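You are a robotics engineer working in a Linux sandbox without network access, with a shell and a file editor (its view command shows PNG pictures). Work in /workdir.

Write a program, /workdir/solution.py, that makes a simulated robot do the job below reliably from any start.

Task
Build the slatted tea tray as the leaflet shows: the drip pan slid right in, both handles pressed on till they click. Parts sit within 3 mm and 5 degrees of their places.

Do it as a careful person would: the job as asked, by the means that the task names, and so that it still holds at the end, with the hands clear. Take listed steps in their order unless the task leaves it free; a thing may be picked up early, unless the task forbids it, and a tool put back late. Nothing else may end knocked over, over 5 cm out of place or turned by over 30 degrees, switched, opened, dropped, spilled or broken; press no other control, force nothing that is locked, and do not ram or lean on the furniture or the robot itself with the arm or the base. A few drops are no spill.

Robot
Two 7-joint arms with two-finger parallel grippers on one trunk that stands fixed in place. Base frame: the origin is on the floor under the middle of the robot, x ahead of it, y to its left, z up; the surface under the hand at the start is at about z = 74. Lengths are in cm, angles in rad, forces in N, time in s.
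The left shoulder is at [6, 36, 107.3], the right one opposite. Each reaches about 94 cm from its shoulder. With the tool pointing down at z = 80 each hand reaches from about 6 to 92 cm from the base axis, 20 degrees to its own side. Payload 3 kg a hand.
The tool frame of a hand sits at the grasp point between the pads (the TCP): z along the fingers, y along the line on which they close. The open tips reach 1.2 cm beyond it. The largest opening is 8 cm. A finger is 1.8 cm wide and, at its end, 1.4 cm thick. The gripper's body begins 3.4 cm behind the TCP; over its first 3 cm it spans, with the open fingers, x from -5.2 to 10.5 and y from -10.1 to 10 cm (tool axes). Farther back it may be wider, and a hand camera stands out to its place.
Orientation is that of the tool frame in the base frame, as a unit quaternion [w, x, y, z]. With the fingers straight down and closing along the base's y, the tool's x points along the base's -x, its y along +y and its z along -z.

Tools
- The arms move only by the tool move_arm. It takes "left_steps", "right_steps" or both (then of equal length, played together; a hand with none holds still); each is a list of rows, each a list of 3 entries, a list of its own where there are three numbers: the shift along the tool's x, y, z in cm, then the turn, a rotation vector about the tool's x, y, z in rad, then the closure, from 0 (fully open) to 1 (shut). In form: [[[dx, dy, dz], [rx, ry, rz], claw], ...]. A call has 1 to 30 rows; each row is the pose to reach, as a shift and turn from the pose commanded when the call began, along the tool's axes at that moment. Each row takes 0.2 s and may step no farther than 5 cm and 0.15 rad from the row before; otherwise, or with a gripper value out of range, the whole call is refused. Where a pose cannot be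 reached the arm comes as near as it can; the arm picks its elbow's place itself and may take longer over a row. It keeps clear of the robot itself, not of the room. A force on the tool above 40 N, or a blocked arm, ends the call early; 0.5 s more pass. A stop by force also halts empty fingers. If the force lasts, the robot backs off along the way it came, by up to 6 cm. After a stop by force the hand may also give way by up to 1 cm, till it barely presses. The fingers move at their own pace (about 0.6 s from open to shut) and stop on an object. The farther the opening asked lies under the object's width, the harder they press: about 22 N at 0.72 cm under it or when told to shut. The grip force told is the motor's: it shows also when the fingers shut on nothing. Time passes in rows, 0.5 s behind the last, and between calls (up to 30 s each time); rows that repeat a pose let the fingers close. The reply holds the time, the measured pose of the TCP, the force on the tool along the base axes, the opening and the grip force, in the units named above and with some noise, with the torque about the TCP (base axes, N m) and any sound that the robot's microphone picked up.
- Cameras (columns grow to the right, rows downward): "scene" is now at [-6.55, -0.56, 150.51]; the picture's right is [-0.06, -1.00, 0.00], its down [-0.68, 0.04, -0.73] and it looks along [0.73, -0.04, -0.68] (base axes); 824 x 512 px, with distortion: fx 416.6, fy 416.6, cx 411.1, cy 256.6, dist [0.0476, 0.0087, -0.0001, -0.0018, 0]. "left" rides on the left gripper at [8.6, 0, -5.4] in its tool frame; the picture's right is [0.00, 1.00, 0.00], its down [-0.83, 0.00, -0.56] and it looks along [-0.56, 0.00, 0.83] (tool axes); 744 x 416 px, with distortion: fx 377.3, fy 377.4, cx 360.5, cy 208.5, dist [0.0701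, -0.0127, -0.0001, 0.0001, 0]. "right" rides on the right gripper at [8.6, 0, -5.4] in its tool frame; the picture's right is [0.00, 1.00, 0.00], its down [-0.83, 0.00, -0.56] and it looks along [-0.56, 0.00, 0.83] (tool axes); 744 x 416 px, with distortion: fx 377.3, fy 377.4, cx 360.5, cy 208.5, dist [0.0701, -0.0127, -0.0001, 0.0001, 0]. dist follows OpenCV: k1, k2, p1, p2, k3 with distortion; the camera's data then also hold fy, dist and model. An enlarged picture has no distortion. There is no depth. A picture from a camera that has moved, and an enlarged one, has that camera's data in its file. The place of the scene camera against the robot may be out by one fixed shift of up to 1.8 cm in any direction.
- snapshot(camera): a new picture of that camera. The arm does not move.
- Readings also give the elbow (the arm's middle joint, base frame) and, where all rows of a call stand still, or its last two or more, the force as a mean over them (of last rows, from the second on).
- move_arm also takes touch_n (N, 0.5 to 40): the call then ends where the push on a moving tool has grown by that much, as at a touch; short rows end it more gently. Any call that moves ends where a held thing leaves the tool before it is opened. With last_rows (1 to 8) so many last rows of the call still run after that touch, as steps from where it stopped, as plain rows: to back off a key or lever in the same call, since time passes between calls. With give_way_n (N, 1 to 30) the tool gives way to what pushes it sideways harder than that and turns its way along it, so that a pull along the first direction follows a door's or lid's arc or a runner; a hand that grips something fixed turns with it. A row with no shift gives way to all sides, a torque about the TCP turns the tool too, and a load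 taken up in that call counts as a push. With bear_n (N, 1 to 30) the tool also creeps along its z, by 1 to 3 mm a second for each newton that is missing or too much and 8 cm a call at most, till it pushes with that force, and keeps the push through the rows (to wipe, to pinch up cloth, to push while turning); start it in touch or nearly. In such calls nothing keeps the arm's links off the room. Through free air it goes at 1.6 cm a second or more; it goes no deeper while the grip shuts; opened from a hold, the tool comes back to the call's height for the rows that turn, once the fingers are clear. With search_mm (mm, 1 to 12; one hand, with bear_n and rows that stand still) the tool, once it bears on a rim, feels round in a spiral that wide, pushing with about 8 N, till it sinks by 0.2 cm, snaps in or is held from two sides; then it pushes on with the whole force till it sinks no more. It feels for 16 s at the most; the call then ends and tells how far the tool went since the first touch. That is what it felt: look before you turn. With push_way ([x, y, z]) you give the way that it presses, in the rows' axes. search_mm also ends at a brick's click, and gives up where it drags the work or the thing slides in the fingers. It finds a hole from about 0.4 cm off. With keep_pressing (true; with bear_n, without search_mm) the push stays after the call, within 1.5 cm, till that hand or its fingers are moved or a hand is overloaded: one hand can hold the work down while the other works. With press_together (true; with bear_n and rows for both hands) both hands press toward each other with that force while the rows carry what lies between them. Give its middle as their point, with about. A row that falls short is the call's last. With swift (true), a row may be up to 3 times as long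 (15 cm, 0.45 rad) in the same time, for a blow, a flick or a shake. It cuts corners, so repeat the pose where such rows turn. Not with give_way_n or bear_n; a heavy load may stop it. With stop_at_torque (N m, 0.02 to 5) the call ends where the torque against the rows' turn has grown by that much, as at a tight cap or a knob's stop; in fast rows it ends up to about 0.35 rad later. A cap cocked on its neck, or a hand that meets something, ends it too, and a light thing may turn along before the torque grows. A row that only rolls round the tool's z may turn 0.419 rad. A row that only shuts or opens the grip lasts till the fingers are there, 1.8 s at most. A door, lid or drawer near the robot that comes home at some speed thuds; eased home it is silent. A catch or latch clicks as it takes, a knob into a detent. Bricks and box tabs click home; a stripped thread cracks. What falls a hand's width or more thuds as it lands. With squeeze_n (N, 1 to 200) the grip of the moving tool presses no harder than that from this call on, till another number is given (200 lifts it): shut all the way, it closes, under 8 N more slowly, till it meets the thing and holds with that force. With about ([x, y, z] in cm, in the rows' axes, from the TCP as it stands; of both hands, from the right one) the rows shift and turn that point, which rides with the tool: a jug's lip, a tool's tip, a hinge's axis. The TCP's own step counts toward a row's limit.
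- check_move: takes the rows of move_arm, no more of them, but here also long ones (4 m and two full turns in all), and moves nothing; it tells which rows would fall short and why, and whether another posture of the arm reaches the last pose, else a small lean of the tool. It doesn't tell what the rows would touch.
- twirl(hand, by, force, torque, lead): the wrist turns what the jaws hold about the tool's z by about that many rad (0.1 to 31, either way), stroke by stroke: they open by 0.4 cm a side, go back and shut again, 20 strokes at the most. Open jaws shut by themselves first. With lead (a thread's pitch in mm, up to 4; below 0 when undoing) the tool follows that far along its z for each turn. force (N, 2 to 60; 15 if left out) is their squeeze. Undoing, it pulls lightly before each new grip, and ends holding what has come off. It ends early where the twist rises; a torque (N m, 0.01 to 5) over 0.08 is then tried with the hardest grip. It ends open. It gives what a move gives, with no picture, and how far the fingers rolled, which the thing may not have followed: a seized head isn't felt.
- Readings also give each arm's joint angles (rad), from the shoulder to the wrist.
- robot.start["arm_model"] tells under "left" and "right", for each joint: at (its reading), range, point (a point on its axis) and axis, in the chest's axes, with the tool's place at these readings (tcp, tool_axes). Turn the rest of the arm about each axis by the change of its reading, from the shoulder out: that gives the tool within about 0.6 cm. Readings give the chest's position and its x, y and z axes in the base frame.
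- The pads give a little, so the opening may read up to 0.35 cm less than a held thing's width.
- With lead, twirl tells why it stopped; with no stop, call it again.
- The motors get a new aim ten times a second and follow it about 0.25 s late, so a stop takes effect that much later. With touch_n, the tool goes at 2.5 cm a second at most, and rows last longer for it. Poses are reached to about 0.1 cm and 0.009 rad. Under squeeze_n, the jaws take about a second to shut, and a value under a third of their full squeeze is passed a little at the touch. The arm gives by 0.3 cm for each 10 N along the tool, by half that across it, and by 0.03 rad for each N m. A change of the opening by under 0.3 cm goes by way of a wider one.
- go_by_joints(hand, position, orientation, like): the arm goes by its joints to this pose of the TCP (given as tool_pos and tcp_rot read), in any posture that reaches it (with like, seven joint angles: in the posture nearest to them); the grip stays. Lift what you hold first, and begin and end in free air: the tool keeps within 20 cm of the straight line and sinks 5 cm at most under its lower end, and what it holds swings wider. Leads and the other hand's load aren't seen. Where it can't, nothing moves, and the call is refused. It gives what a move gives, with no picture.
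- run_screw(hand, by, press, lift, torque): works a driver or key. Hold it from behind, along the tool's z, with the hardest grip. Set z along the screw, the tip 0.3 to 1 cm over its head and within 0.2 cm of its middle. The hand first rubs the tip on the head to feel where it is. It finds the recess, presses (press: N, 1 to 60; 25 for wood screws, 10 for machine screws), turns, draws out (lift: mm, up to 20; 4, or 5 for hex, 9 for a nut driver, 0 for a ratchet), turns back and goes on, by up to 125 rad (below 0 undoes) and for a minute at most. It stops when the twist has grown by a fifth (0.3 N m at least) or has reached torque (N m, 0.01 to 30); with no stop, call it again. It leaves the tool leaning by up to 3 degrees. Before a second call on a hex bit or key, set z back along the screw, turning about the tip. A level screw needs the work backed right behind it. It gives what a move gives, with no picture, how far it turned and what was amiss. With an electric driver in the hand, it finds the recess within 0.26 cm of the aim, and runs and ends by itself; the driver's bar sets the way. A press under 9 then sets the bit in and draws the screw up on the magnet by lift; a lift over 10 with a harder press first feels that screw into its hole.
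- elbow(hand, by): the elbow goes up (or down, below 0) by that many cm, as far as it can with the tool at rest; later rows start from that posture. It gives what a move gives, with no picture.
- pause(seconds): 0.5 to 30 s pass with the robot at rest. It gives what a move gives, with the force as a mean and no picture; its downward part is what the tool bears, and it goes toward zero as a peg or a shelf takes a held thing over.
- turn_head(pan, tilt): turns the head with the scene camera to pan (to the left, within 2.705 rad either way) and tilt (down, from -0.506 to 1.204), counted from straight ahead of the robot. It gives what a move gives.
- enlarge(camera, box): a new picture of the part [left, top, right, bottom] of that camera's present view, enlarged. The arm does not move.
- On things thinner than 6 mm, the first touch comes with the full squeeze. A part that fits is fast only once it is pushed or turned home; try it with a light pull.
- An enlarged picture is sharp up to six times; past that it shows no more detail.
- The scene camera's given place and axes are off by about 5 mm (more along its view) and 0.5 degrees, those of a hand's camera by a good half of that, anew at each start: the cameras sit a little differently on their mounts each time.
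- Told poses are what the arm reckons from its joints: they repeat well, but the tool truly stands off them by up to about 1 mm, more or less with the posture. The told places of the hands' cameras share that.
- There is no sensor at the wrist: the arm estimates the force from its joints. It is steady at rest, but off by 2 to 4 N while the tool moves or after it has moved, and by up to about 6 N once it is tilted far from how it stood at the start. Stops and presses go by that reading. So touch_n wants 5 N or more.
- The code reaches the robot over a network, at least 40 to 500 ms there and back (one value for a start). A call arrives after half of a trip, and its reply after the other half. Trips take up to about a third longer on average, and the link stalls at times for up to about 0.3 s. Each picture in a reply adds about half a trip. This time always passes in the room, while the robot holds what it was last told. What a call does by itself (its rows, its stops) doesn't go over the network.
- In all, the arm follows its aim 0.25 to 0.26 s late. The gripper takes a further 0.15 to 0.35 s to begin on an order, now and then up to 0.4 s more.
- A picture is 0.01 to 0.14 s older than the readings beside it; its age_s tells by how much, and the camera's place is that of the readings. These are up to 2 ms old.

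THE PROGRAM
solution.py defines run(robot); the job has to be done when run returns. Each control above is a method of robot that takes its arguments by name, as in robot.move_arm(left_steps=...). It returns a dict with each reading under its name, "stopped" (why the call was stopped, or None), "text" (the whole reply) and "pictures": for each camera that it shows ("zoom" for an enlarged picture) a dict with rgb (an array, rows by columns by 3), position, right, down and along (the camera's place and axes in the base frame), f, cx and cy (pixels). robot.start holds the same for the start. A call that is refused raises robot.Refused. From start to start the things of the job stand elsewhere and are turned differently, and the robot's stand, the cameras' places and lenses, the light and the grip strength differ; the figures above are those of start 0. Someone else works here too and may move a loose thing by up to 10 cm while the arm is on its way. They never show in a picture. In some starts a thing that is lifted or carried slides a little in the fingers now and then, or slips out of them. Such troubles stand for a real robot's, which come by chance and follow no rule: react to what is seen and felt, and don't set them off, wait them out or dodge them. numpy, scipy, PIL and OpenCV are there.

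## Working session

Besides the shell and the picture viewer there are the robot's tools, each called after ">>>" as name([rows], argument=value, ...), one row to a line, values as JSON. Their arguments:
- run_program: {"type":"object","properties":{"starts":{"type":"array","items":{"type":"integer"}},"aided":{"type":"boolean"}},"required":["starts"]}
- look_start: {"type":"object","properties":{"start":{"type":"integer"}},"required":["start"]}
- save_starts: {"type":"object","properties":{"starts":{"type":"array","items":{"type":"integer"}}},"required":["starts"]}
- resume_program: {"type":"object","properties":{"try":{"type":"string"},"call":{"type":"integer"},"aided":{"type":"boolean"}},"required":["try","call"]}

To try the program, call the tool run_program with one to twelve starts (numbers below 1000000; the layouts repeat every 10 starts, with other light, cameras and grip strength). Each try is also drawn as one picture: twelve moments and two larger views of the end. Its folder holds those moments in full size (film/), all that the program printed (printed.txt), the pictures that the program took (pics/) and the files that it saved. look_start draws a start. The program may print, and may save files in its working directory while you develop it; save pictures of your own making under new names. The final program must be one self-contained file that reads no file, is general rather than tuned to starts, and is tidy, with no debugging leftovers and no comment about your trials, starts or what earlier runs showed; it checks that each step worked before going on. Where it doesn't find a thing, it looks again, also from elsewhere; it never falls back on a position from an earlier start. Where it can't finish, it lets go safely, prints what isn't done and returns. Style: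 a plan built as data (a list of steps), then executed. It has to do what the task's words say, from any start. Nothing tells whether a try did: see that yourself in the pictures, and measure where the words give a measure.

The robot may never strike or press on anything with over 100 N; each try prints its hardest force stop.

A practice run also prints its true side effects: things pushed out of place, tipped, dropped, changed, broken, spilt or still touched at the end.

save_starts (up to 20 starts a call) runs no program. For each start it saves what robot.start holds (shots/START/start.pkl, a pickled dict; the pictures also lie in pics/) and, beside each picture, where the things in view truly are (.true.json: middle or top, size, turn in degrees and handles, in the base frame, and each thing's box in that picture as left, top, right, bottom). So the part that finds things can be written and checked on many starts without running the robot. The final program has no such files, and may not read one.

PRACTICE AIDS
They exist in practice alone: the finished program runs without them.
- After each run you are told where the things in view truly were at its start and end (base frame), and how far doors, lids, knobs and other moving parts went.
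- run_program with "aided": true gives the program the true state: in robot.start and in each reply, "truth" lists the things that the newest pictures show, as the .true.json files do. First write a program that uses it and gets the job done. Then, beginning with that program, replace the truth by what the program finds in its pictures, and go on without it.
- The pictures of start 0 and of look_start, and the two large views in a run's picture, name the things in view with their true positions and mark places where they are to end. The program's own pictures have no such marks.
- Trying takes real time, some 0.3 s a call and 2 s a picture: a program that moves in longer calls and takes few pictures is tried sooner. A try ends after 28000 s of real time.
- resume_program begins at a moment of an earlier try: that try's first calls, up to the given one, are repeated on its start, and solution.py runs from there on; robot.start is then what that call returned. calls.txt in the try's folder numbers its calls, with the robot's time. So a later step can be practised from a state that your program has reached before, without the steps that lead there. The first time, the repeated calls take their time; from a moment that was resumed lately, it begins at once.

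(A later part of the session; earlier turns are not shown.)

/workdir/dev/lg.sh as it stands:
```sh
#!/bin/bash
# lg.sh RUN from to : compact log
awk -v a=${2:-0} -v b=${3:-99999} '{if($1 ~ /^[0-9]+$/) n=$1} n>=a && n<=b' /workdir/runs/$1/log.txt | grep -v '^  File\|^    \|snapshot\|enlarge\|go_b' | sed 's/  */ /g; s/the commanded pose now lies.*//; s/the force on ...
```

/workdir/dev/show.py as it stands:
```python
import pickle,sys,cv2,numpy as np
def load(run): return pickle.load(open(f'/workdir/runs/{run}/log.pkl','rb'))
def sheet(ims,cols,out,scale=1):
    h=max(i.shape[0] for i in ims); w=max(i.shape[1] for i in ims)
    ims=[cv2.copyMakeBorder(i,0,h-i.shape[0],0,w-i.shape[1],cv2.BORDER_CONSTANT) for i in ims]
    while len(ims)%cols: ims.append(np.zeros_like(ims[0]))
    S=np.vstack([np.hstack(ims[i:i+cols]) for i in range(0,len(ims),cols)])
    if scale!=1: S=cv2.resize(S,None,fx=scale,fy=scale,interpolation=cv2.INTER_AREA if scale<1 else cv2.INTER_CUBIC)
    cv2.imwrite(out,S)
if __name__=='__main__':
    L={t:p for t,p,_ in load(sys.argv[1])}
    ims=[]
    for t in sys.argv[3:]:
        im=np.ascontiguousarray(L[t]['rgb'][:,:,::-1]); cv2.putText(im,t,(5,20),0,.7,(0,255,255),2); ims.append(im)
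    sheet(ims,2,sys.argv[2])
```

>>> run_program(starts=[51,52,53,54,56,57,58,59])

```text
start 51: the program ran to its end; ended at 763 s after 386 calls; force stops 0; side effects: none; picture: runs/018_start51/film.png
truly, at the start (base frame, cm): tea tray frame middle [80.4, -7.0, 77.1], turned -102.0 degrees; drip pan middle [81.4, -36.2, 75.3], turned -100.0 degrees; notched bearer middle [58.9, -23.8, 74.9], turned 88.0 degrees; notched bearer middle [64.2, -35.6, 74.9], turned 100.0 degrees; dark slat middle [84.1, 7.9, 74.8], turned -96.0 degrees; pale slat middle [64.8, 8.9, 74.8], turned -87.0 degrees; dark slat middle [83.3, 12.7, 74.8], turned -101.0 degrees; pale slat middle [69.0, 20.1, 74.8], turned -93.0 degrees; dark slat middle [92.9, 20.5, 74.8], turned -106.0 degrees; pale slat middle [77.0, 26.2, 74.8], turned 66.0 degrees; tray handle middle [61.3, 2.3, 75.5], turned -70.0 degrees; tray handle middle [63.0, -7.6, 75.5], turned -23.0 degrees; needle case middle [58.0, 45.5, 72.9], turned -85.0 degrees; wax tin middle [66.0, 46.5, 73.0], turned -90.0 degrees; reel middle [75.0, 47.0, 73.2], turned -90.0 degrees; kit box inner wall middle [66.0, 56.9, 72.1], turned to -0.0 degrees (shut 90.0, open 0.0)
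truly, at the end (base frame, cm): tea tray frame middle [77.4, -22.1, 77.1], turned 109.0 degrees; drip pan middle [79.8, -21.3, 75.8], turned 109.0 degrees; notched bearer middle [81.4, -20.8, 77.5], turned 110.0 degrees; notched bearer middle [73.5, -23.5, 77.5], turned 109.0 degrees; dark slat middle [77.9, -23.5, 78.5], turned -70.0 degrees; pale slat middle [78.8, -26.1, 78.5], turned -70.0 degrees; dark slat middle [79.8, -28.7, 78.5], turned -70.0 degrees; pale slat middle [77.0, -20.9, 78.5], turned -71.0 degrees; dark slat middle [76.1, -18.2, 78.5], turned -71.0 degrees; pale slat middle [75.1, -15.5, 78.5], turned -71.0 degrees; tray handle middle [74.2, -12.8, 80.8], turned -71.0 degrees; tray handle middle [80.7, -31.4, 80.8], turned -71.0 degrees
truly, parts that move: kit box inner wall turns from 90 (shut) to 0 (open) degrees: -0 at the start, -0 to -0 on the way, -0 at the end
91 back bearer: the part slipped out of the fingers
332 pale slat in notch 6: it does not go into its notches
386 The tray is built.

start 52: the program ran to its end; ended at 934 s after 453 calls; force stops 0; side effects: none; picture: runs/018_start52/film.png
truly, at the start (base frame, cm): tea tray frame middle [80.8, -9.0, 77.1], turned -111.0 degrees; drip pan middle [81.6, -37.2, 75.3], turned -171.0 degrees; notched bearer middle [60.8, -18.8, 74.9], turned -92.0 degrees; notched bearer middle [64.5, -37.5, 74.9], turned 93.0 degrees; dark slat middle [85.1, 10.1, 74.8], turned -86.0 degrees; pale slat middle [67.0, 8.1, 74.8], turned 78.0 degrees; dark slat middle [83.5, 14.2, 74.8], turned -90.0 degrees; pale slat middle [64.1, 16.2, 74.8], turned -99.0 degrees; dark slat middle [92.4, 23.1, 74.8], turned 158.0 degrees; pale slat middle [65.8, 29.7, 74.8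], turned -165.0 degrees; tray handle middle [63.0, -0.3, 75.5], turned 90.0 degrees; tray handle middle [63.4, -4.5, 75.5], turned -78.0 degrees; needle case middle [58.0, 45.5, 72.9], turned -85.0 degrees; wax tin middle [66.0, 46.5, 73.0], turned -90.0 degrees; reel middle [75.0, 47.0, 73.2], turned -90.0 degrees
truly, at the end (base frame, cm): tea tray frame middle [75.4, -26.1, 77.1], turned 98.0 degrees; drip pan middle [77.8, -25.8, 75.8], turned 98.0 degrees; notched bearer middle [71.3, -26.7, 77.5], turned -82.0 degrees; notched bearer middle [79.6, -25.6, 77.5], turned 98.0 degrees; dark slat middle [75.5, -27.6, 78.5], turned -82.0 degrees; pale slat middle [76.0, -30.3, 78.5], turned 98.0 degrees; dark slat middle [76.4, -33.1, 78.5], turned -82.0 degrees; pale slat middle [75.2, -24.8, 78.5], turned -82.0 degrees; dark slat middle [74.7, -22.0, 78.5], turned 98.0 degrees; pale slat middle [74.4, -19.1, 78.6], turned 98.0 degrees; tray handle middle [63.0, -0.3, 75.5], turned 90.0 degrees; tray handle middle [63.4, -4.5, 75.5], turned -78.0 degrees
truly, parts that move: kit box inner wall turns from 90 (shut) to 0 (open) degrees: -0 at the start, -0 to -0 on the way, -0 at the end
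126 front bearer: it does not sit in its place
142 taking up the stray bearer
147 front bearer: the part slipped out of the fingers
163 taking up the stray bearer
252 drawing the dark slat nearer with the left hand
360 pale slat in notch 6: it does not sit in its place
376 taking up the stray pale slat
376 pale slat in notch 6: the pale slat cannot be moved from where it lies
391 taking up the stray pale slat
391 pale slat in notch 6: the pale slat cannot be moved from where it lies
406 taking up the stray pale slat
406 pale slat in notch 6: the pale slat cannot be moved from where it lies
421 taking up the stray pale slat
421 pale slat in notch 6: the pale slat cannot be moved from where it lies
436 taking up the stray pale slat
436 pale slat in notch 6: the pale slat cannot be moved from where it lies
451 taking up the stray pale slat
451 pale slat in notch 6: the pale slat cannot be moved from where it lies
453 Not done: pale slat in notch 6, left handle, right handle

start 53: the program ran to its end; ended at 664 s after 331 calls; force stops 0; side effects: none; picture: runs/018_start53/film.png
truly, at the start (base frame, cm): tea tray frame middle [81.0, -14.0, 77.1], turned -81.0 degrees; drip pan middle [82.8, -40.6, 75.3], turned -93.0 degrees; notched bearer middle [60.6, -24.2, 74.9], turned 116.0 degrees; notched bearer middle [68.9, -24.0, 74.9], turned 91.0 degrees; dark slat middle [84.3, 1.1, 74.8], turned -95.0 degrees; pale slat middle [60.2, 1.6, 74.8], turned -47.0 degrees; dark slat middle [82.4, 9.2, 74.8], turned 67.0 degrees; pale slat middle [64.4, 9.9, 74.8], turned -96.0 degrees; dark slat middle [80.3, 20.5, 74.8], turned -153.0 degrees; pale slat middle [63.4, 17.7, 74.8], turned -127.0 degrees; tray handle middle [64.8, -6.4,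 75.5], turned -93.0 degrees; tray handle middle [60.5, -12.4, 75.5], turned -83.0 degrees; needle case middle [58.0, 40.5, 72.9], turned -85.0 degrees
truly, at the end (base frame, cm): tea tray frame middle [75.8, -25.6, 77.1], turned 110.0 degrees; drip pan middle [78.2, -24.8, 75.8], turned 110.0 degrees; notched bearer middle [71.9, -27.0, 77.5], turned 110.0 degrees; notched bearer middle [79.8, -24.2, 77.5], turned 110.0 degrees; dark slat middle [74.4, -21.7, 78.5], turned -70.0 degrees; pale slat middle [77.3, -29.5, 78.5], turned -70.0 degrees; dark slat middle [76.3, -26.9, 78.5], turned 110.0 degrees; pale slat middle [75.3, -24.3, 78.5], turned -70.0 degrees; dark slat middle [78.3, -32.1, 78.5], turned 110.0 degrees; pale slat middle [73.4, -19.0, 78.5], turned 109.0 degrees; tray handle middle [72.5, -16.3, 80.8], turned -70.0 degrees; tray handle middle [79.2, -34.8, 80.8], turned -70.0 degrees
truly, parts that move: kit box inner wall turns from 90 (shut) to 0 (open) degrees: -0 at the start, -0 to -0 on the way, -0 at the end
264 pale slat in notch 6: the part slipped out of the fingers
277 pale slat in notch 6: the pale slat has slid in the fingers
331 The tray is built.

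start 54: the program ran to its end; ended at 737 s after 378 calls; force stops 0; side effects: none; picture: runs/018_start54/film.png
truly, at the start (base frame, cm): tea tray frame middle [80.1, -10.1, 77.1], turned 78.0 degrees; drip pan middle [83.4, -39.3, 75.3], turned -88.0 degrees; notched bearer middle [59.4, -34.8, 74.9], turned -77.0 degrees; notched bearer middle [66.4, -19.9, 74.9], turned -85.0 degrees; dark slat middle [82.7, 6.5, 74.8], turned -94.0 degrees; pale slat middle [64.5, 8.0, 74.8], turned -77.0 degrees; dark slat middle [81.7, 12.3, 74.8], turned -79.0 degrees; pale slat middle [67.9, 19.7, 74.8], turned -86.0 degrees; dark slat middle [90.2, 23.9, 74.8], turned 71.0 degrees; pale slat middle [71.4, 25.3, 74.8], turned -105.0 degrees; tray handle middle [62.2, 2.3, 75.5], turned -80.0 degrees; tray handle middle [58.1, -4.2, 75.5], turned 117.0 degrees; needle case middle [58.0, 45.5, 72.9], turned -85.0 degrees; wax tin middle [66.0, 46.5, 73.0], turned -90.0 degrees; reel middle [75.0, 47.0, 73.2], turned -90.0 degrees
truly, at the end (base frame, cm): tea tray frame middle [74.0, -22.2, 77.1], turned -50.0 degrees; drip pan middle [72.2, -23.6, 75.8], turned -50.0 degrees; notched bearer middle [77.2, -19.5, 77.5], turned 130.0 degrees; notched bearer middle [70.8, -24.8, 77.5], turned 130.0 degrees; dark slat middle [69.5, -16.8, 78.5], turned -50.0 degrees; pale slat middle [71.2, -19.0, 78.5], turned -50.0 degrees; dark slat middle [73.1, -21.2, 78.5], turned -50.0 degrees; pale slat middle [74.8, -23.3, 78.5], turned -50.0 degrees; dark slat middle [76.7, -25.4, 78.5], turned 130.0 degrees; pale slat middle [78.4, -27.5, 78.5], turned -50.0 degrees; tray handle middle [80.3, -29.8, 80.8], turned -50.0 degrees; tray handle middle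 [67.7, -14.6, 80.8], turned 130.0 degrees
truly, parts that move: kit box inner wall turns from 90 (shut) to 0 (open) degrees: -0 at the start, -0 to -0 on the way, -0 at the end
224 dark slat in notch 5: the part slipped out of the fingers
378 The tray is built.

start 56: the program ran to its end; ended at 618 s after 304 calls; force stops 0; side effects: none; picture: runs/018_start56/film.png
truly, at the start (base frame, cm): tea tray frame middle [79.8, -12.4, 77.1], turned -89.0 degrees; drip pan middle [82.0, -37.0, 75.3], turned -86.0 degrees; notched bearer middle [60.5, -28.3, 74.9], turned 96.0 degrees; notched bearer middle [66.2, -19.0, 74.9], turned -95.0 degrees; dark slat middle [80.9, 10.7, 74.8], turned -61.0 degrees; pale slat middle [63.9, 5.9, 74.8], turned -74.0 degrees; dark slat middle [87.1, 19.9, 74.8], turned 87.0 degrees; pale slat middle [65.3, 11.4, 74.8], turned -98.0 degrees; dark slat middle [81.1, 30.5, 74.8], turned -158.0 degrees; pale slat middle [69.7, 21.0, 74.8], turned 129.0 degrees; tray handle middle [63.4, -1.4, 75.5], turned 52.0 degrees; tray handle middle [58.5, -7.8, 75.5], turned 97.0 degrees; needle case middle [58.0, 45.5, 72.9], turned -85.0 degrees; wax tin middle [66.0, 46.5, 73.0], turned -90.0 degrees; reel middle [75.0, 47.0, 73.2], turned -90.0 degrees
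truly, at the end (base frame, cm): tea tray frame middle [77.0, -32.6, 77.1], turned 71.0 degrees; drip pan middle [79.2, -33.3, 75.8], turned 71.0 degrees; notched bearer middle [80.9, -34.1, 77.5], turned 71.0 degrees; notched bearer middle [73.0, -31.3, 77.5], turned -109.0 degrees; dark slat middle [76.4, -34.0, 78.5], turned -109.0 degrees; pale slat middle [75.5, -36.6, 78.5], turned -109.0 degrees; dark slat middle [78.3, -28.8, 78.5], turned 71.0 degrees; pale slat middle [77.4, -31.4, 78.5], turned -110.0 degrees; dark slat middle [74.6, -39.3, 78.5], turned 71.0 degrees; pale slat middle [79.2, -26.1, 78.5], turned 70.0 degrees; tray handle middle [80.2, -23.3, 80.8], turned -108.0 degrees; tray handle middle [73.7, -41.9, 80.8], turned 71.0 degrees
truly, parts that move: kit box inner wall turns from 90 (shut) to 0 (open) degrees: -0 at the start, -0 to -0 on the way, -0 at the end
304 The tray is built.

start 57: the program ran to its end; ended at 590 s after 316 calls; force stops 0; side effects: none; picture: runs/018_start57/film.png
truly, at the start (base frame, cm): tea tray frame middle [81.7, -19.0, 77.1], turned -93.0 degrees; drip pan middle [82.8, -45.5, 75.3], turned -97.0 degrees; notched bearer middle [60.0, -40.2, 74.9], turned 108.0 degrees; notched bearer middle [66.9, -28.7, 74.9], turned -97.0 degrees; dark slat middle [85.5, -3.4, 74.8], turned -96.0 degrees; pale slat middle [63.0, -0.3, 74.8], turned -102.0 degrees; dark slat middle [85.8, 2.8, 74.8], turned -98.0 degrees; pale slat middle [68.6, 5.6, 74.8], turned -89.0 degrees; dark slat middle [80.3, 13.0, 74.8], turned -20.0 degrees; pale slat middle [70.9, 14.8, 74.8], turned 157.0 degrees; tray handle middle [61.2, -11.6, 75.5], turned -95.0 degrees; tray handle middle [68.7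, -8.1, 75.5], turned -21.0 degrees; needle case middle [58.0, 35.5, 72.9], turned -85.0 degrees; wax tin middle [66.0, 36.5, 73.0], turned -90.0 degrees; reel middle [75.0, 37.0, 73.2], turned -90.0 degrees; kit box inner wall middle [66.0, 46.9, 72.1], turned to -0.0 degrees (shut 90.0, open 0.0)
truly, at the end (base frame, cm): tea tray frame middle [78.5, -34.2, 77.1], turned 80.0 degrees; drip pan middle [81.0, -34.7, 75.8], turned 80.0 degrees; notched bearer middle [82.7, -35.0, 77.5], turned 80.0 degrees; notched bearer middle [74.4, -33.6, 77.5], turned -100.0 degrees; dark slat middle [79.2, -30.1, 78.5], turned -99.0 degrees; pale slat middle [77.8, -38.4, 78.5], turned -100.0 degrees; dark slat middle [78.2, -35.6, 78.5], turned -100.0 degrees; pale slat middle [78.7, -32.8, 78.5], turned -99.0 degrees; dark slat middle [77.4, -41.1, 78.5], turned -100.0 degrees; pale slat middle [79.7, -27.4, 78.5], turned 80.0 degrees; tray handle middle [80.2, -24.5, 80.8], turned -100.0 degrees; tray handle middle [76.9, -43.9, 80.8], turned -100.0 degrees
truly, parts that move: kit box inner wall turns from 90 (shut) to 0 (open) degrees: -0 at the start, -0 to -0 on the way, -0 at the end
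316 The tray is built.

start 58: the program ran to its end; ended at 711 s after 387 calls; force stops 0; side effects: none; picture: runs/018_start58/film.png
truly, at the start (base frame, cm): tea tray frame middle [80.2, -14.5, 77.1], turned -92.0 degrees; drip pan middle [80.2, -37.3, 75.3], turned 7.0 degrees; notched bearer middle [58.1, -26.9, 74.9], turned -85.0 degrees; notched bearer middle [62.9, -29.2, 74.9], turned -90.0 degrees; dark slat middle [82.4, -0.3, 74.8], turned -87.0 degrees; pale slat middle [66.2, 7.0, 74.8], turned 85.0 degrees; dark slat middle [86.8, 8.0, 74.8], turned -112.0 degrees; pale slat middle [61.3, 17.2, 74.8], turned -134.0 degrees; dark slat middle [77.3, 18.2, 74.8], turned 43.0 degrees; pale slat middle [69.8, 19.8, 74.8], turned 2.0 degrees; tray handle middle [64.2, -3.0, 75.5], turned 124.0 degrees; tray handle middle [66.1, -15.1, 75.5], turned 60.0 degrees; needle case middle [58.0, 40.5, 72.9], turned -85.0 degrees; wax tin middle [66.0, 41.5, 73.0], turned -90.0 degrees; reel middle [75.0, 42.0, 73.2], turned -90.0 degrees
truly, at the end (base frame, cm): tea tray frame middle [75.5, -23.8, 77.1], turned 89.0 degrees; drip pan middle [77.8, -23.8, 75.8], turned 89.0 degrees; notched bearer middle [79.7, -23.9, 77.5], turned -91.0 degrees; notched bearer middle [71.3, -23.7, 77.5], turned -91.0 degrees; dark slat middle [75.4, -25.2, 78.5], turned -91.0 degrees; pale slat middle [75.4, -28.0, 78.5], turned 89.0 degrees; dark slat middle [75.6, -19.6, 78.5], turned -91.0 degrees; pale slat middle [75.5, -22.4, 78.5], turned 89.0 degrees; dark slat middle [75.3, -30.8, 78.5], turned 89.0 degrees; pale slat middle [75.5, -16.8, 78.5], turned -91.0 degrees; tray handle middle [75.6, -14.0, 80.8], turned 89.0 degrees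; tray handle middle [75.3, -33.7, 80.8], turned -91.0 degrees
truly, parts that move: kit box inner wall turns from 90 (shut) to 0 (open) degrees: -0 at the start, -0 to -0 on the way, -0 at the end
145 dark slat in notch 1: the part slipped out of the fingers
155 dark slat in notch 1: the right hand did not get there (stopped in row 5 (right hand): the force on the tool changed by as much as was asked; the commanded pose now lies on the row's line, as far along as the tool got)
203 dark slat in notch 1: it does not go into its notches
387 The tray is built.

start 59: the program ran to its end; ended at 559 s after 290 calls; force stops 0; side effects: none; picture: runs/018_start59/film.png
truly, at the start (base frame, cm): tea tray frame middle [80.4, -10.9, 77.1], turned 99.0 degrees; drip pan middle [82.1, -37.9, 75.3], turned -10.0 degrees; notched bearer middle [58.9, -30.0, 74.9], turned 80.0 degrees; notched bearer middle [65.9, -24.5, 74.9], turned -100.0 degrees; dark slat middle [74.9, 4.6, 74.8], turned -81.0 degrees; pale slat middle [66.5, 9.0, 74.8], turned -91.0 degrees; dark slat middle [82.0, 10.9, 74.8], turned -89.0 degrees; pale slat middle [67.7, 15.9, 74.8], turned -96.0 degrees; dark slat middle [80.0, 22.7, 74.8], turned 163.0 degrees; pale slat middle [67.9, 21.4, 74.8], turned -94.0 degrees; tray handle middle [63.9, 2.2, 75.5], turned -144.0 degrees; tray handle middle [62.8, -6.2, 75.5], turned -57.0 degrees; needle case middle [58.0, 45.5, 72.9], turned -85.0 degrees; wax tin middle [66.0, 46.5, 73.0], turned -90.0 degrees
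truly, at the end (base frame, cm): tea tray frame middle [78.7, -28.4, 77.1], turned 81.0 degrees; drip pan middle [81.0, -28.8, 75.8], turned 80.0 degrees; notched bearer middle [82.8, -29.2, 77.5], turned 81.0 degrees; notched bearer middle [74.5, -27.8, 77.5], turned -100.0 degrees; dark slat middle [77.5, -35.4, 78.5], turned -100.0 degrees; pale slat middle [77.9, -32.6, 78.5], turned -99.0 degrees; dark slat middle [79.4, -24.3, 78.5], turned 80.0 degrees; pale slat middle [78.9, -27.1, 78.5], turned -100.0 degrees; dark slat middle [78.4, -29.8, 78.5], turned 80.0 degrees; pale slat middle [79.8, -21.6, 78.5], turned -99.0 degrees; tray handle middle [80.3, -18.7, 80.8], turned 81.0 degrees; tray handle middle [77.1, -38.1, 80.8], turned -99.0 degrees
truly, parts that move: kit box inner wall turns from 90 (shut) to 0 (open) degrees: -0 at the start, -0 to -0 on the way, -0 at the end
290 The tray is built.
```

```bash
cd /workdir && dev/lg.sh 018_start52 108 166 210
```

```text
108 r move 8 {'touch_n': 8.0} [ 71.71 -26.07 78.49 0. 0. 99.98] w 1.26 F [-2.0, -0.5, 1.3] t 237.6 
109 r move 1 [ 71.71 -26.06 78.34 0. 0. 99.98] w 2.16 F [-0.5, -0.7, 0.7] t 238.9 
110 r move 2 [ 71.65 -26.06 82.46 -0.09 -0.07 99.98] w 2.16 F [1.2, -0.2, 0.0] t 240.0 
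111 r move 5 [ 79.34 -28.37 90.48 0.07 -0.09 100.14] w 7.96 F [-0.9, -0.3, 1.7] t 241.8 
 fit 112 frame [ 75.5 -25.27 74.07 0. 0. 100.11] [0.89 0.95 0.99] 616
 fit 112 bearer [ 71.38 -26. 76.62 0. -0.36 100.01] [0.92 0.88 0.88] 405
## 112 moving: back bearer [-0. -0.01 -0.05 0. -0.36 -0.1 ] 0.92
113 r move 6 [ 64.18 -37.45 83.4 -8.93 -0.25 93.11] w 2.63 F [-1.3, -1.3, -1.3] t 244.8 
 fit 114 bearer [ 64.41 -37.49 74.07 0. 0. -87.17] [0.95 0.74 0.19] 405
 sides {'bearer': 1.69, 90: 0.99, 180: 1.73}
115 r move 2 [ 64.26 -37.51 78.53 -8.92 -0.12 92.61] w 2.63 F [1.0, -1.0, 1.4] t 247.3 
116 r move 5 {'touch_n': 10.0} [ 64.26 -37.51 75.9 -8.85 -0.2 92.7 ] w 2.63 F [-0.4, -0.1, 2.2] t 249.1 
117 r move 1 [ 64.27 -37.52 75.9 -8.85 -0.2 92.7 ] w 1.26 F [0.2, -1.1, 2.1] t 250.5 
118 r move 15 [ 80.33 -28.41 85.49 -0.5 -0.12 99.98] w 1.26 F [-1.1, -0.2, -0.6] t 254.2 
 fit 119 bearer [ 80.27 -28.43 83.82 -0.59 -0.01 99.69] [0.92 0.72 0.72] 166
## 119 moving: held [-0.01 0.08 0.18 -0.09 0.11 -0.29] 0.9171909093856812
 fit 119 frame [ 75.5 -25.36 74.07 0. 0. 100.22] [0.78 0.78 0.5 ] 390
120 r move 11 [ 79.4 -24.54 82.1 -14.96 -1.97 100.57] w 1.26 F [-0.9, 0.0, 0.6] t 257.8 
121 r move 19 [ 79.49 -24.81 80.79 -0.15 0.18 100.55] w 1.26 F [1.0, 0.2, 1.1] t 262.5 
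122 r move 8 {'touch_n': 8.0} [ 79.53 -24.76 79.76 -0.15 0.18 100.55] w 1.26 F [1.3, -1.0, 1.3] t 264.3 stopped in row 6 (right hand): TOUCH; 
123 r move 1 [ 79.51 -24.88 79.76 -0.15 0.18 100.55] w 2.16 F [-0.1, -1.5, 1.2] t 265.6 
124 r move 2 [ 79.54 -24.87 83.75 -0.15 0.18 100.55] w 2.16 F [0.4, -0.7, 0.4] t 266.9 
125 r move 4 [ 73.44 -29.57 90.49 0.16 -0.01 100.62] w 7.99 F [0.7, -1.5, 0.6] t 268.4 
 fit 126 frame [ 75.44 -25.34 74.07 0. 0. 100.36] [0.92 0.97 0.99] 582
 fit 126 bearer [ 79.61 -24.63 76.72 0. -0.05 100.44] [0.37 0.12 0.43] 415
## 126 moving: front bearer [-0.04 -0.03 0.05 0. -0.05 0.08] 0.37
## 126 front bearer: it does not sit in its place
127 r move 1 [ 73.49 -29.56 90.51 0.16 -0.01 100.55] w 7.99 F [0.4, -2.3, 0.2] t 270.0 
128 r move 5 [ 73.45 -29.52 94.53 0.16 -0.01 100.55] w 7.99 F [-0.6, -1.3, -0.1] t 271.8 
129 r move 14 [ 65.05 -25.07 96.06 0.12 -0.23 -0.23] w 7.99 F [0.2, 0.2, -0.4] t 275.3 
 survey real 462 cpu 38 frame [ 75.42 -25.36 100.54] pale s[66,30,105] pale s[64,16,171] dark s[85,10,4] dark s[92,23,68] pale s[67,8,168] dark s[83,14,0] handle[63,0,0] handle[63,-5,12]
133 r move 2 [ 69.02 -26.47 90.55 0.03 0.34 8.38] w 7.99 F [-3.0, -0.1, 1.0] t 286.2 
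 fit 134 frame [ 75.46 -25.39 74.07 0. 0. 100.33] [0.82 0.92 0.97] 661
 fit 134 bearer [ 79.6 -24.79 76.69 -0. -0.3 100.47] [0.33 0.04 0.77] 446
## 134 moving: front bearer [-0.15 0.01 0.02 0. -0.3 0.14] 0.33
135 r move 11 [ 78.81 -24.35 96.66 -0.09 -0.07 -70.3 ] w 7.99 F [0.5, -1.3, -1.6] t 290.3 
137 r move 11 [ 74.85 -30.45 96.64 0.22 -0.12 4.7 ] w 7.99 F [0.2, 1.2, 2.0] t 293.7 
139 r move 11 [ 79.7 -35.84 96.59 -0.18 0.15 79.7 ] w 7.99 F [1.0, 1.5, 1.3] t 297.1 
141 r move 11 [ 83.23 -32.72 96.71 0.11 0.03 154.59] w 7.99 F [0.5, -1.8, 0.0] t 300.4 
## 142 moving: stray [ 80.8 -30. 80.47] (0, array([ 79.51, -24.85, 77.92, 0. , 7.89, 100.46])) 0.6600063607532841
 fit 136 bearer [ 79.51 -24.85 77.92 0. 7.89 100.46] [0.71 0.95 0.97] 417
 fit 138 bearer [ 79.51 -24.85 77.92 0. 7.89 100.46] [0.62 0.67 0.3 ] 488
 fit 140 bearer [ 79.51 -24.85 77.92 0. 7.89 100.46] [0.72 0.56 0.46] 466
 fit 142 bearer [ 79.51 -24.85 77.92 0. 7.89 100.46] [0.88 0.76 0.66] 471
## 142 taking up the stray bearer
143 r move 10 [ 79.17 -24.67 87.66 -15.25 3.93 100.29] w 3.64 F [-1.5, -0.5, 0.5] t 305.9 
144 r move 2 [ 79.19 -24.69 82.65 -15.16 3.87 100.54] w 3.64 F [0.2, 0.1, 0.6] t 307.1 
145 r move 5 {'touch_n': 10.0} [ 79.16 -24.71 80.07 -15.07 3.94 100.53] w 3.64 F [-0.2, -0.3, 1.3] t 308.9 
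146 r move 1 [ 79.15 -24.63 80.13 -15.06 4.11 100.6 ] w 1.37 F [1.0, 0.5, 2.7] t 310.2 
147 r move 19 [ 79.14 -24.75 84.79 -15.16 3.87 100.54] w 0.0 F [0.8, -1.9, 3.1] t 312.2 stopped in row 6 (right hand): the held thing left the tool; the commanded pose is now the measured one
## 147 front bearer: the part slipped out of the fingers
148 r move 1 [ 79.16 -24.74 84.7 -15.07 3.94 100.53] w 0.79 F [0.4, -1.3, 2.2] t 313.8 
149 r move 5 [ 78.06 -24.64 88.58 -15.07 3.94 100.53] w 0.79 F [1.1, 0.0, 0.4] t 315.6 
150 r move 16 [ 64.93 -25. 95.9 -0. -0.11 0.11] w 0.79 F [0.9, -0.1, -0.5] t 319.6 
 survey real 522 cpu 46 frame [ 75.6 -25.95 98.44] pale s[66,30,105] pale s[64,16,171] dark s[85,10,4] dark s[92,23,68] pale s[67,8,169] dark s[83,14,0] handle[63,0,0] handle[63,-5,12]
154 r move 2 [ 69.14 -26.87 90.46 0.12 0.11 8.26] w 7.99 F [3.8, -0.4, 0.0] t 330.7 
 fit 155 frame [ 75.63 -25.98 74.07 0. 0. 98.18] [0.82 0.92 0.98] 665
 fit 155 bearer [ 79.83 -25.55 76.69 0. -0.4 98.06] [0.24 0.06 0.19] 442
## 155 moving: front bearer [-0.17 -0.02 0.02 -0. -0.4 -0.12] 0.24
156 r move 11 [ 80.23 -27.37 94.8 -0.14 0.18 -72.91] w 7.99 F [-0.3, -0.8, 0.4] t 334.6 
158 r move 11 [ 76.02 -33.21 94.9 0.11 -0.35 2.41] w 7.99 F [2.1, 0.8, -1.8] t 337.9 
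160 r move 11 [ 80.69 -38.77 94.9 -0.2 0.3 77.5 ] w 7.99 F [1.0, 0.0, 1.0] t 341.2 
162 r move 11 [ 83.55 -35.78 94.9 0.19 0.17 152.23] w 7.99 F [0.2, 1.1, 1.7] t 344.7 
## 163 moving: stray [ 82. -33. 78.67] (0, array([ 79.77, -26.77, 78.06, 0. , -8.26, -82.76])) 0.5996178137605764
 fit 157 bearer [ 79.77 -26.77 78.06 0. -8.26 -82.76] [0.6 0.84 0.16] 396
 fit 159 bearer [ 79.77 -26.77 78.06 0. -8.26 -82.76] [0.18 0.43 0. ] 482
 fit 161 bearer [ 79.77 -26.77 78.06 0. -8.26 -82.76] [0.45 0.46 0. ] 462
 fit 163 bearer [ 79.77 -26.77 78.06 0. -8.26 -82.76] [0.33 0.32 0.07] 469
## 163 taking up the stray bearer
164 r move 10 [ 79.46 -26.72 87.41 -15.23 3.91 97.17] w 3.56 F [-0.4, -1.3, 0.2] t 350.3 
165 r move 2 [ 79.46 -26.59 82.57 -15.07 3.92 97.34] w 3.56 F [-1.2, 0.4, 0.4] t 351.5 
166 r move 5 {'touch_n': 10.0} [ 79.41 -26.6 79.82 -15.07 3.92 97.34] w 3.56 F [-0.3, -1.6, 1.0] t 353.2 
```

```bash
cd /workdir && dev/lg.sh 018_start52 335 378 210; grep -h "entered at" runs/018_start*/log.txt | awk '{print $NF}' | sort | uniq -c
```

```text
335 l move 5 {'touch_n': 10.0} [ 65.75 29.81 75.6 0.02 0.16 -75.46] w 2.63 F [0.3, 0.3, 0.8] t 700.5 
336 l move 1 [ 65.73 29.81 75.63 -0.18 -0.14 -75.46] w 1.22 F [0.1, 0.3, 0.4] t 701.9 
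337 l move 10 [ 61.01 18.47 76.66 -0.11 -0.23 -74.79] w 1.22 F [1.2, 0.7, 0.2] t 704.6 
338 l move 4 {'touch_n': 10.0} [ 61.03 18.51 75.65 -0.11 -0.23 -74.89] w 1.22 F [0.6, 0.4, 1.3] t 706.2 
339 l move 1 [ 61.04 18.51 75.62 -0.09 -0.07 -74.89] w 2.63 F [0.7, 0.1, 1.5] t 707.6 
340 l move 14 [65. 24.88 96.06 0.34 -0.23 0.23] w 2.63 F [0.5, -1.1, 0.4] t 711.2 
 survey real 1046 cpu 75 frame [ 75.37 -26.15 98. ] pale s[61,18,105] handle[63,0,0] handle[63,-5,12]
344 r move 16 [ 61. 18.22 83.64 0.18 0.14 105.28] w 2.56 F [1.9, -1.0, 0.8] t 721.3 
 fit 345 pale slat [ 60.97 18.26 74.07 0. 0. 105.06] [0.99 0.89 0.44] 244
 sides {'pale slat': 1.88, 90: 1.35}
346 r move 2 [ 60.93 18.23 78.84 0.18 0.14 105.21] w 2.56 F [1.7, -0.3, 1.1] t 723.2 
347 r move 5 {'touch_n': 10.0} [ 60.95 18.26 76.1 0.05 -0.25 105.21] w 2.56 F [0.1, 0.6, -0.6] t 725.0 
348 r move 1 [ 60.94 18.27 76.12 0.05 -0.25 105.21] w 1.19 F [0.2, 1.1, 0.0] t 726.4 
349 r move 23 [ 73.27 -19.36 85.37 -0.36 -0.2 8.15] w 1.19 F [0.9, -1.1, -1.5] t 731.7 
 fit 350 pale slat [ 73.37 -19.39 83.32 -0.46 -0.5 8.02] [0.98 0.56 0.31] 120
## 350 moving: held [ 0.09 -0.03 0.04 -0.1 -0.29 -0.13] 0.9786473512649536
 fit 350 frame [ 75.41 -26.18 74.07 0. 0. 97.85] [0.95 0.91 0.85] 289
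351 r move 4 [ 74.42 -19.25 82.3 -0.13 -3.67 7.69] w 1.19 F [-0.2, -1.3, 1.0] t 733.8 
352 r move 14 [ 74.22 -19.25 80.84 0.01 0.11 7.91] w 1.19 F [1.5, -1.4, 0.9] t 737.4 
353 r move 1 [ 74.33 -19.21 80.81 0. 0. 7.91] w 1.19 F [0.4, -0.9, 0.6] t 738.4 
354 r move 7 {'touch_n': 6.0} [ 74.25 -19.26 80.07 0.11 -0.01 7.91] w 1.19 F [1.0, 1.4, 0.5] t 740.5 
## 354 moving: entered at 0.04
355 r move 4 [ 74.34 -19.32 80.58 0. 0. 7.91] w 1.19 F [1.6, 1.0, 0.4] t 742.0 
356 r move 1 [ 74.32 -19.32 80.56 0.11 -0.01 7.91] w 1.58 F [1.7, 0.8, 0.2] t 743.8 
357 r move 8 [ 74.29 -19.26 80.55 0.11 -0.01 7.91] w 1.58 F [-0.2, 0.2, 1.5] t 746.2 
358 r move 2 [ 74.23 -19.22 84.6 0.11 -0.01 7.91] w 1.58 F [-1.1, -0.1, 0.4] t 747.3 
359 r move 4 [ 71.69 -26.32 91.52 -0.12 -0.11 2.29] w 7.99 F [-0.5, 0.3, 1.8] t 749.4 
 fit 360 frame [ 75.33 -26.17 74.07 0. 0. 97.97] [0.85 0.85 0.8 ] 678
 fit 360 pale slat [ 74.42 -19.25 77.73 0. 0.18 -172.4 ] [0.39 0.23 0.16] 263
## 360 moving: pale slat in notch 6 [-0.05 0.02 0.06 0. 0.18 -0.37] 0.39
## 360 pale slat in notch 6: it does not sit in its place
361 r move 1 [ 71.7 -26.33 91.53 -0.12 -0.11 2.29] w 7.99 F [-0.9, 0.4, 1.8] t 751.0 
362 r move 5 [ 71.65 -26.33 95.54 -0.12 -0.11 2.29] w 7.99 F [0.3, -0.4, -0.4] t 752.7 
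363 r move 2 [ 64.95 -24.96 95.99 0.11 0. -0.11] w 7.99 F [0.4, 0.3, -0.7] t 754.0 
 survey real 1110 cpu 78 frame [ 75.34 -26.13 98.11] handle[63,0,0] handle[63,-5,12]
367 r move 3 [ 71.63 -26.66 91.56 -0.11 0.01 7.91] w 7.99 F [0.0, 0.1, 0.5] t 762.0 
 fit 368 frame [ 75.31 -26.18 74.07 0. 0. 97.98] [0.87 0.88 0.84] 675
 fit 368 pale slat [ 74.38 -19.25 77.75 0. 0.08 -172.47] [0.36 0.21 0.12] 263
## 368 moving: pale slat in notch 6 [-0.04 0.01 0.08 0. 0.08 -0.46] 0.36
369 r move 10 [ 71.94 -13.99 94.23 -0.14 -0.22 -61.49] w 7.99 F [1.2, -0.5, -0.1] t 765.7 
371 r move 11 [ 68.99 -20.59 94.28 0.1 -0.13 14.14] w 7.99 F [-0.6, 0.6, -0.1] t 769.0 
373 r move 10 [ 74.73 -25.12 94.25 0.16 0. 88.79] w 7.99 F [0.5, -0.8, 0.0] t 772.1 
375 r move 11 [ 80.51 -20.88 94.23 0.03 -0.23 164.02] w 7.99 F [0.0, -0.1, 1.0] t 775.4 
## 376 moving: stray [ 74.8 -19.2 78.07] (0, array([ 74.46, -19.27, 77.87, 0. , 0.3 , 7.75])) 0.6218407830546299
 fit 370 pale slat [ 74.46 -19.27 77.87 0. 0.3 7.75] [0.17 0.61 0.5 ] 312
 fit 372 pale slat [ 74.46 -19.27 77.87 0. 0.3 7.75] [0.27 0.33 0.09] 327
 fit 374 pale slat [ 74.46 -19.27 77.87 0. 0.3 7.75] [0.31 0.43 0.77] 308
 fit 376 pale slat [ 74.46 -19.27 77.87 0. 0.3 7.75] [0.43 0.32 0.18] 322
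## 376 taking up the stray pale slat
## 376 pale slat in notch 6: the pale slat cannot be moved from where it lies
377 r move 1 [ 80.52 -20.89 94.25 0.03 -0.23 163.79] w 7.99 F [0.1, -1.1, 1.6] t 779.4 
378 r move 5 [ 80.5 -20.93 98.19 0.03 -0.23 163.79] w 7.99 F [-0.1, -0.3, -0.1] t 781.1 
      1 -0.08
     47 0.04
```

```bash
cd /workdir && cat dev/ov.py dev/crop.py; python3 dev/ov.py 018_start52 360r,370r,372r,374r,376r,126r 1.3 2
```

```text
# usage: ov.py RUN n[,n..] [scale] [cols] : pictures of calls n with the fits drawn (n+ 'r' raw, 'c' colour maps)
import sys,glob,json,pickle; sys.path.insert(0,'dev')
from show import sheet
for f in sorted(glob.glob('/workdir/src/*.py')): exec(open(f).read())
np.set_printoptions(precision=2,suppress=True,linewidth=200)
def rec(run): return pickle.load(open(f'/workdir/runs/{run}/rec.pkl','rb'))
def picture(run,R,n):
    c=[r for r in R if r[0]=='call' and r[1]==n][0]; (cam,p),=c[4]['pictures'].items()
    calls=[r[1] for r in R if r[0]=='call' and r[4].get('pictures')]; fs=[f for f in sorted(glob.glob(f'/workdir/runs/{run}/pics/*.png'),key=lambda f:int(f.split('/')[-1].split('_')[0])) if '/000_' not in f]
    f=fs[len(fs)-len(calls)+calls.index(n)]
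    return dict(p,rgb=cv2.imread(f)[:,:,::-1].copy())
def view(run,R,n):
    fits=[r for r in R if r[0]=='fit' and r[1]==n]; p=picture(run,R,n)
    v=View(p,white=fits[0][7] if fits else None,fingers=fits[0][6] if fits else ())
    if fits: v.pose=fits[-1][4]
    return v,p,fits
if __name__=='__main__':
    run=sys.argv[1];R=rec(run);ims=[]
    for t in sys.argv[2].split(','):
        v,p,fits=view(run,R,int(t.rstrip('rc')));im=p['rgb'][:,:,::-1].copy()
        if t[-1]=='c': im=(np.dstack([v.wood[k] for k in('dark','frame','pale')])*255).astype(np.uint8)
        im=cv2.resize(im,None,fx=2,fy=2,interpolation=cv2.INTER_CUBIC)
        last={}
        for f in fits: last[f[2] if v.fingers else len(last)]=f
        for f in (last.values() if t[-1]!='r' else ()):
            if not v.fingers and sum(f[8][:3])<2.1: continue
            for u,w in Edges(v,SHAPES[f[2]] if isinstance(f[2],str) else SHAPES[f[2][0]].rolled(f[2][1]),inv(v.pose)@f[3],f[5]).pixels: cv2.circle(im,(int(2*u+1),int(2*w+1)),1,(255,255,0) if f[2]=='frame' else (0,255,0),-1)
        cv2.putText(im,t,(5,40),0,1.4,(0,255,255),3);ims.append(im)
    sheet(ims,int(sys.argv[4]) if len(sys.argv)>4 else 2,'/workdir/pics/a.png',float(sys.argv[3]) if len(sys.argv)>3 else .5)
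# usage: crop.py scale gamma RUN:n:l,t,r,b ... -> pics/a.png (side by side)
import sys; sys.path.insert(0,'dev')
from ov import *
sc,g=float(sys.argv[1]),float(sys.argv[2]);ims=[]
for a in sys.argv[3:]:
    run,n,b=a.split(':');l,t,r,bt=map(int,b.split(','));im=picture(run,rec(run),int(n))['rgb'][t:bt,l:r,::-1]
    im=(255*(im/255.)**g).astype(np.uint8);im=cv2.resize(im,None,fx=sc,fy=sc,interpolation=cv2.INTER_CUBIC);cv2.putText(im,n,(3,20),0,.7,(0,255,255),2);ims.append(im)
H=max(i.shape[0] for i in ims);cv2.imwrite('pics/a.png',np.hstack([np.pad(i,((0,H-i.shape[0]),(0,4),(0,0))) for i in ims]))
```

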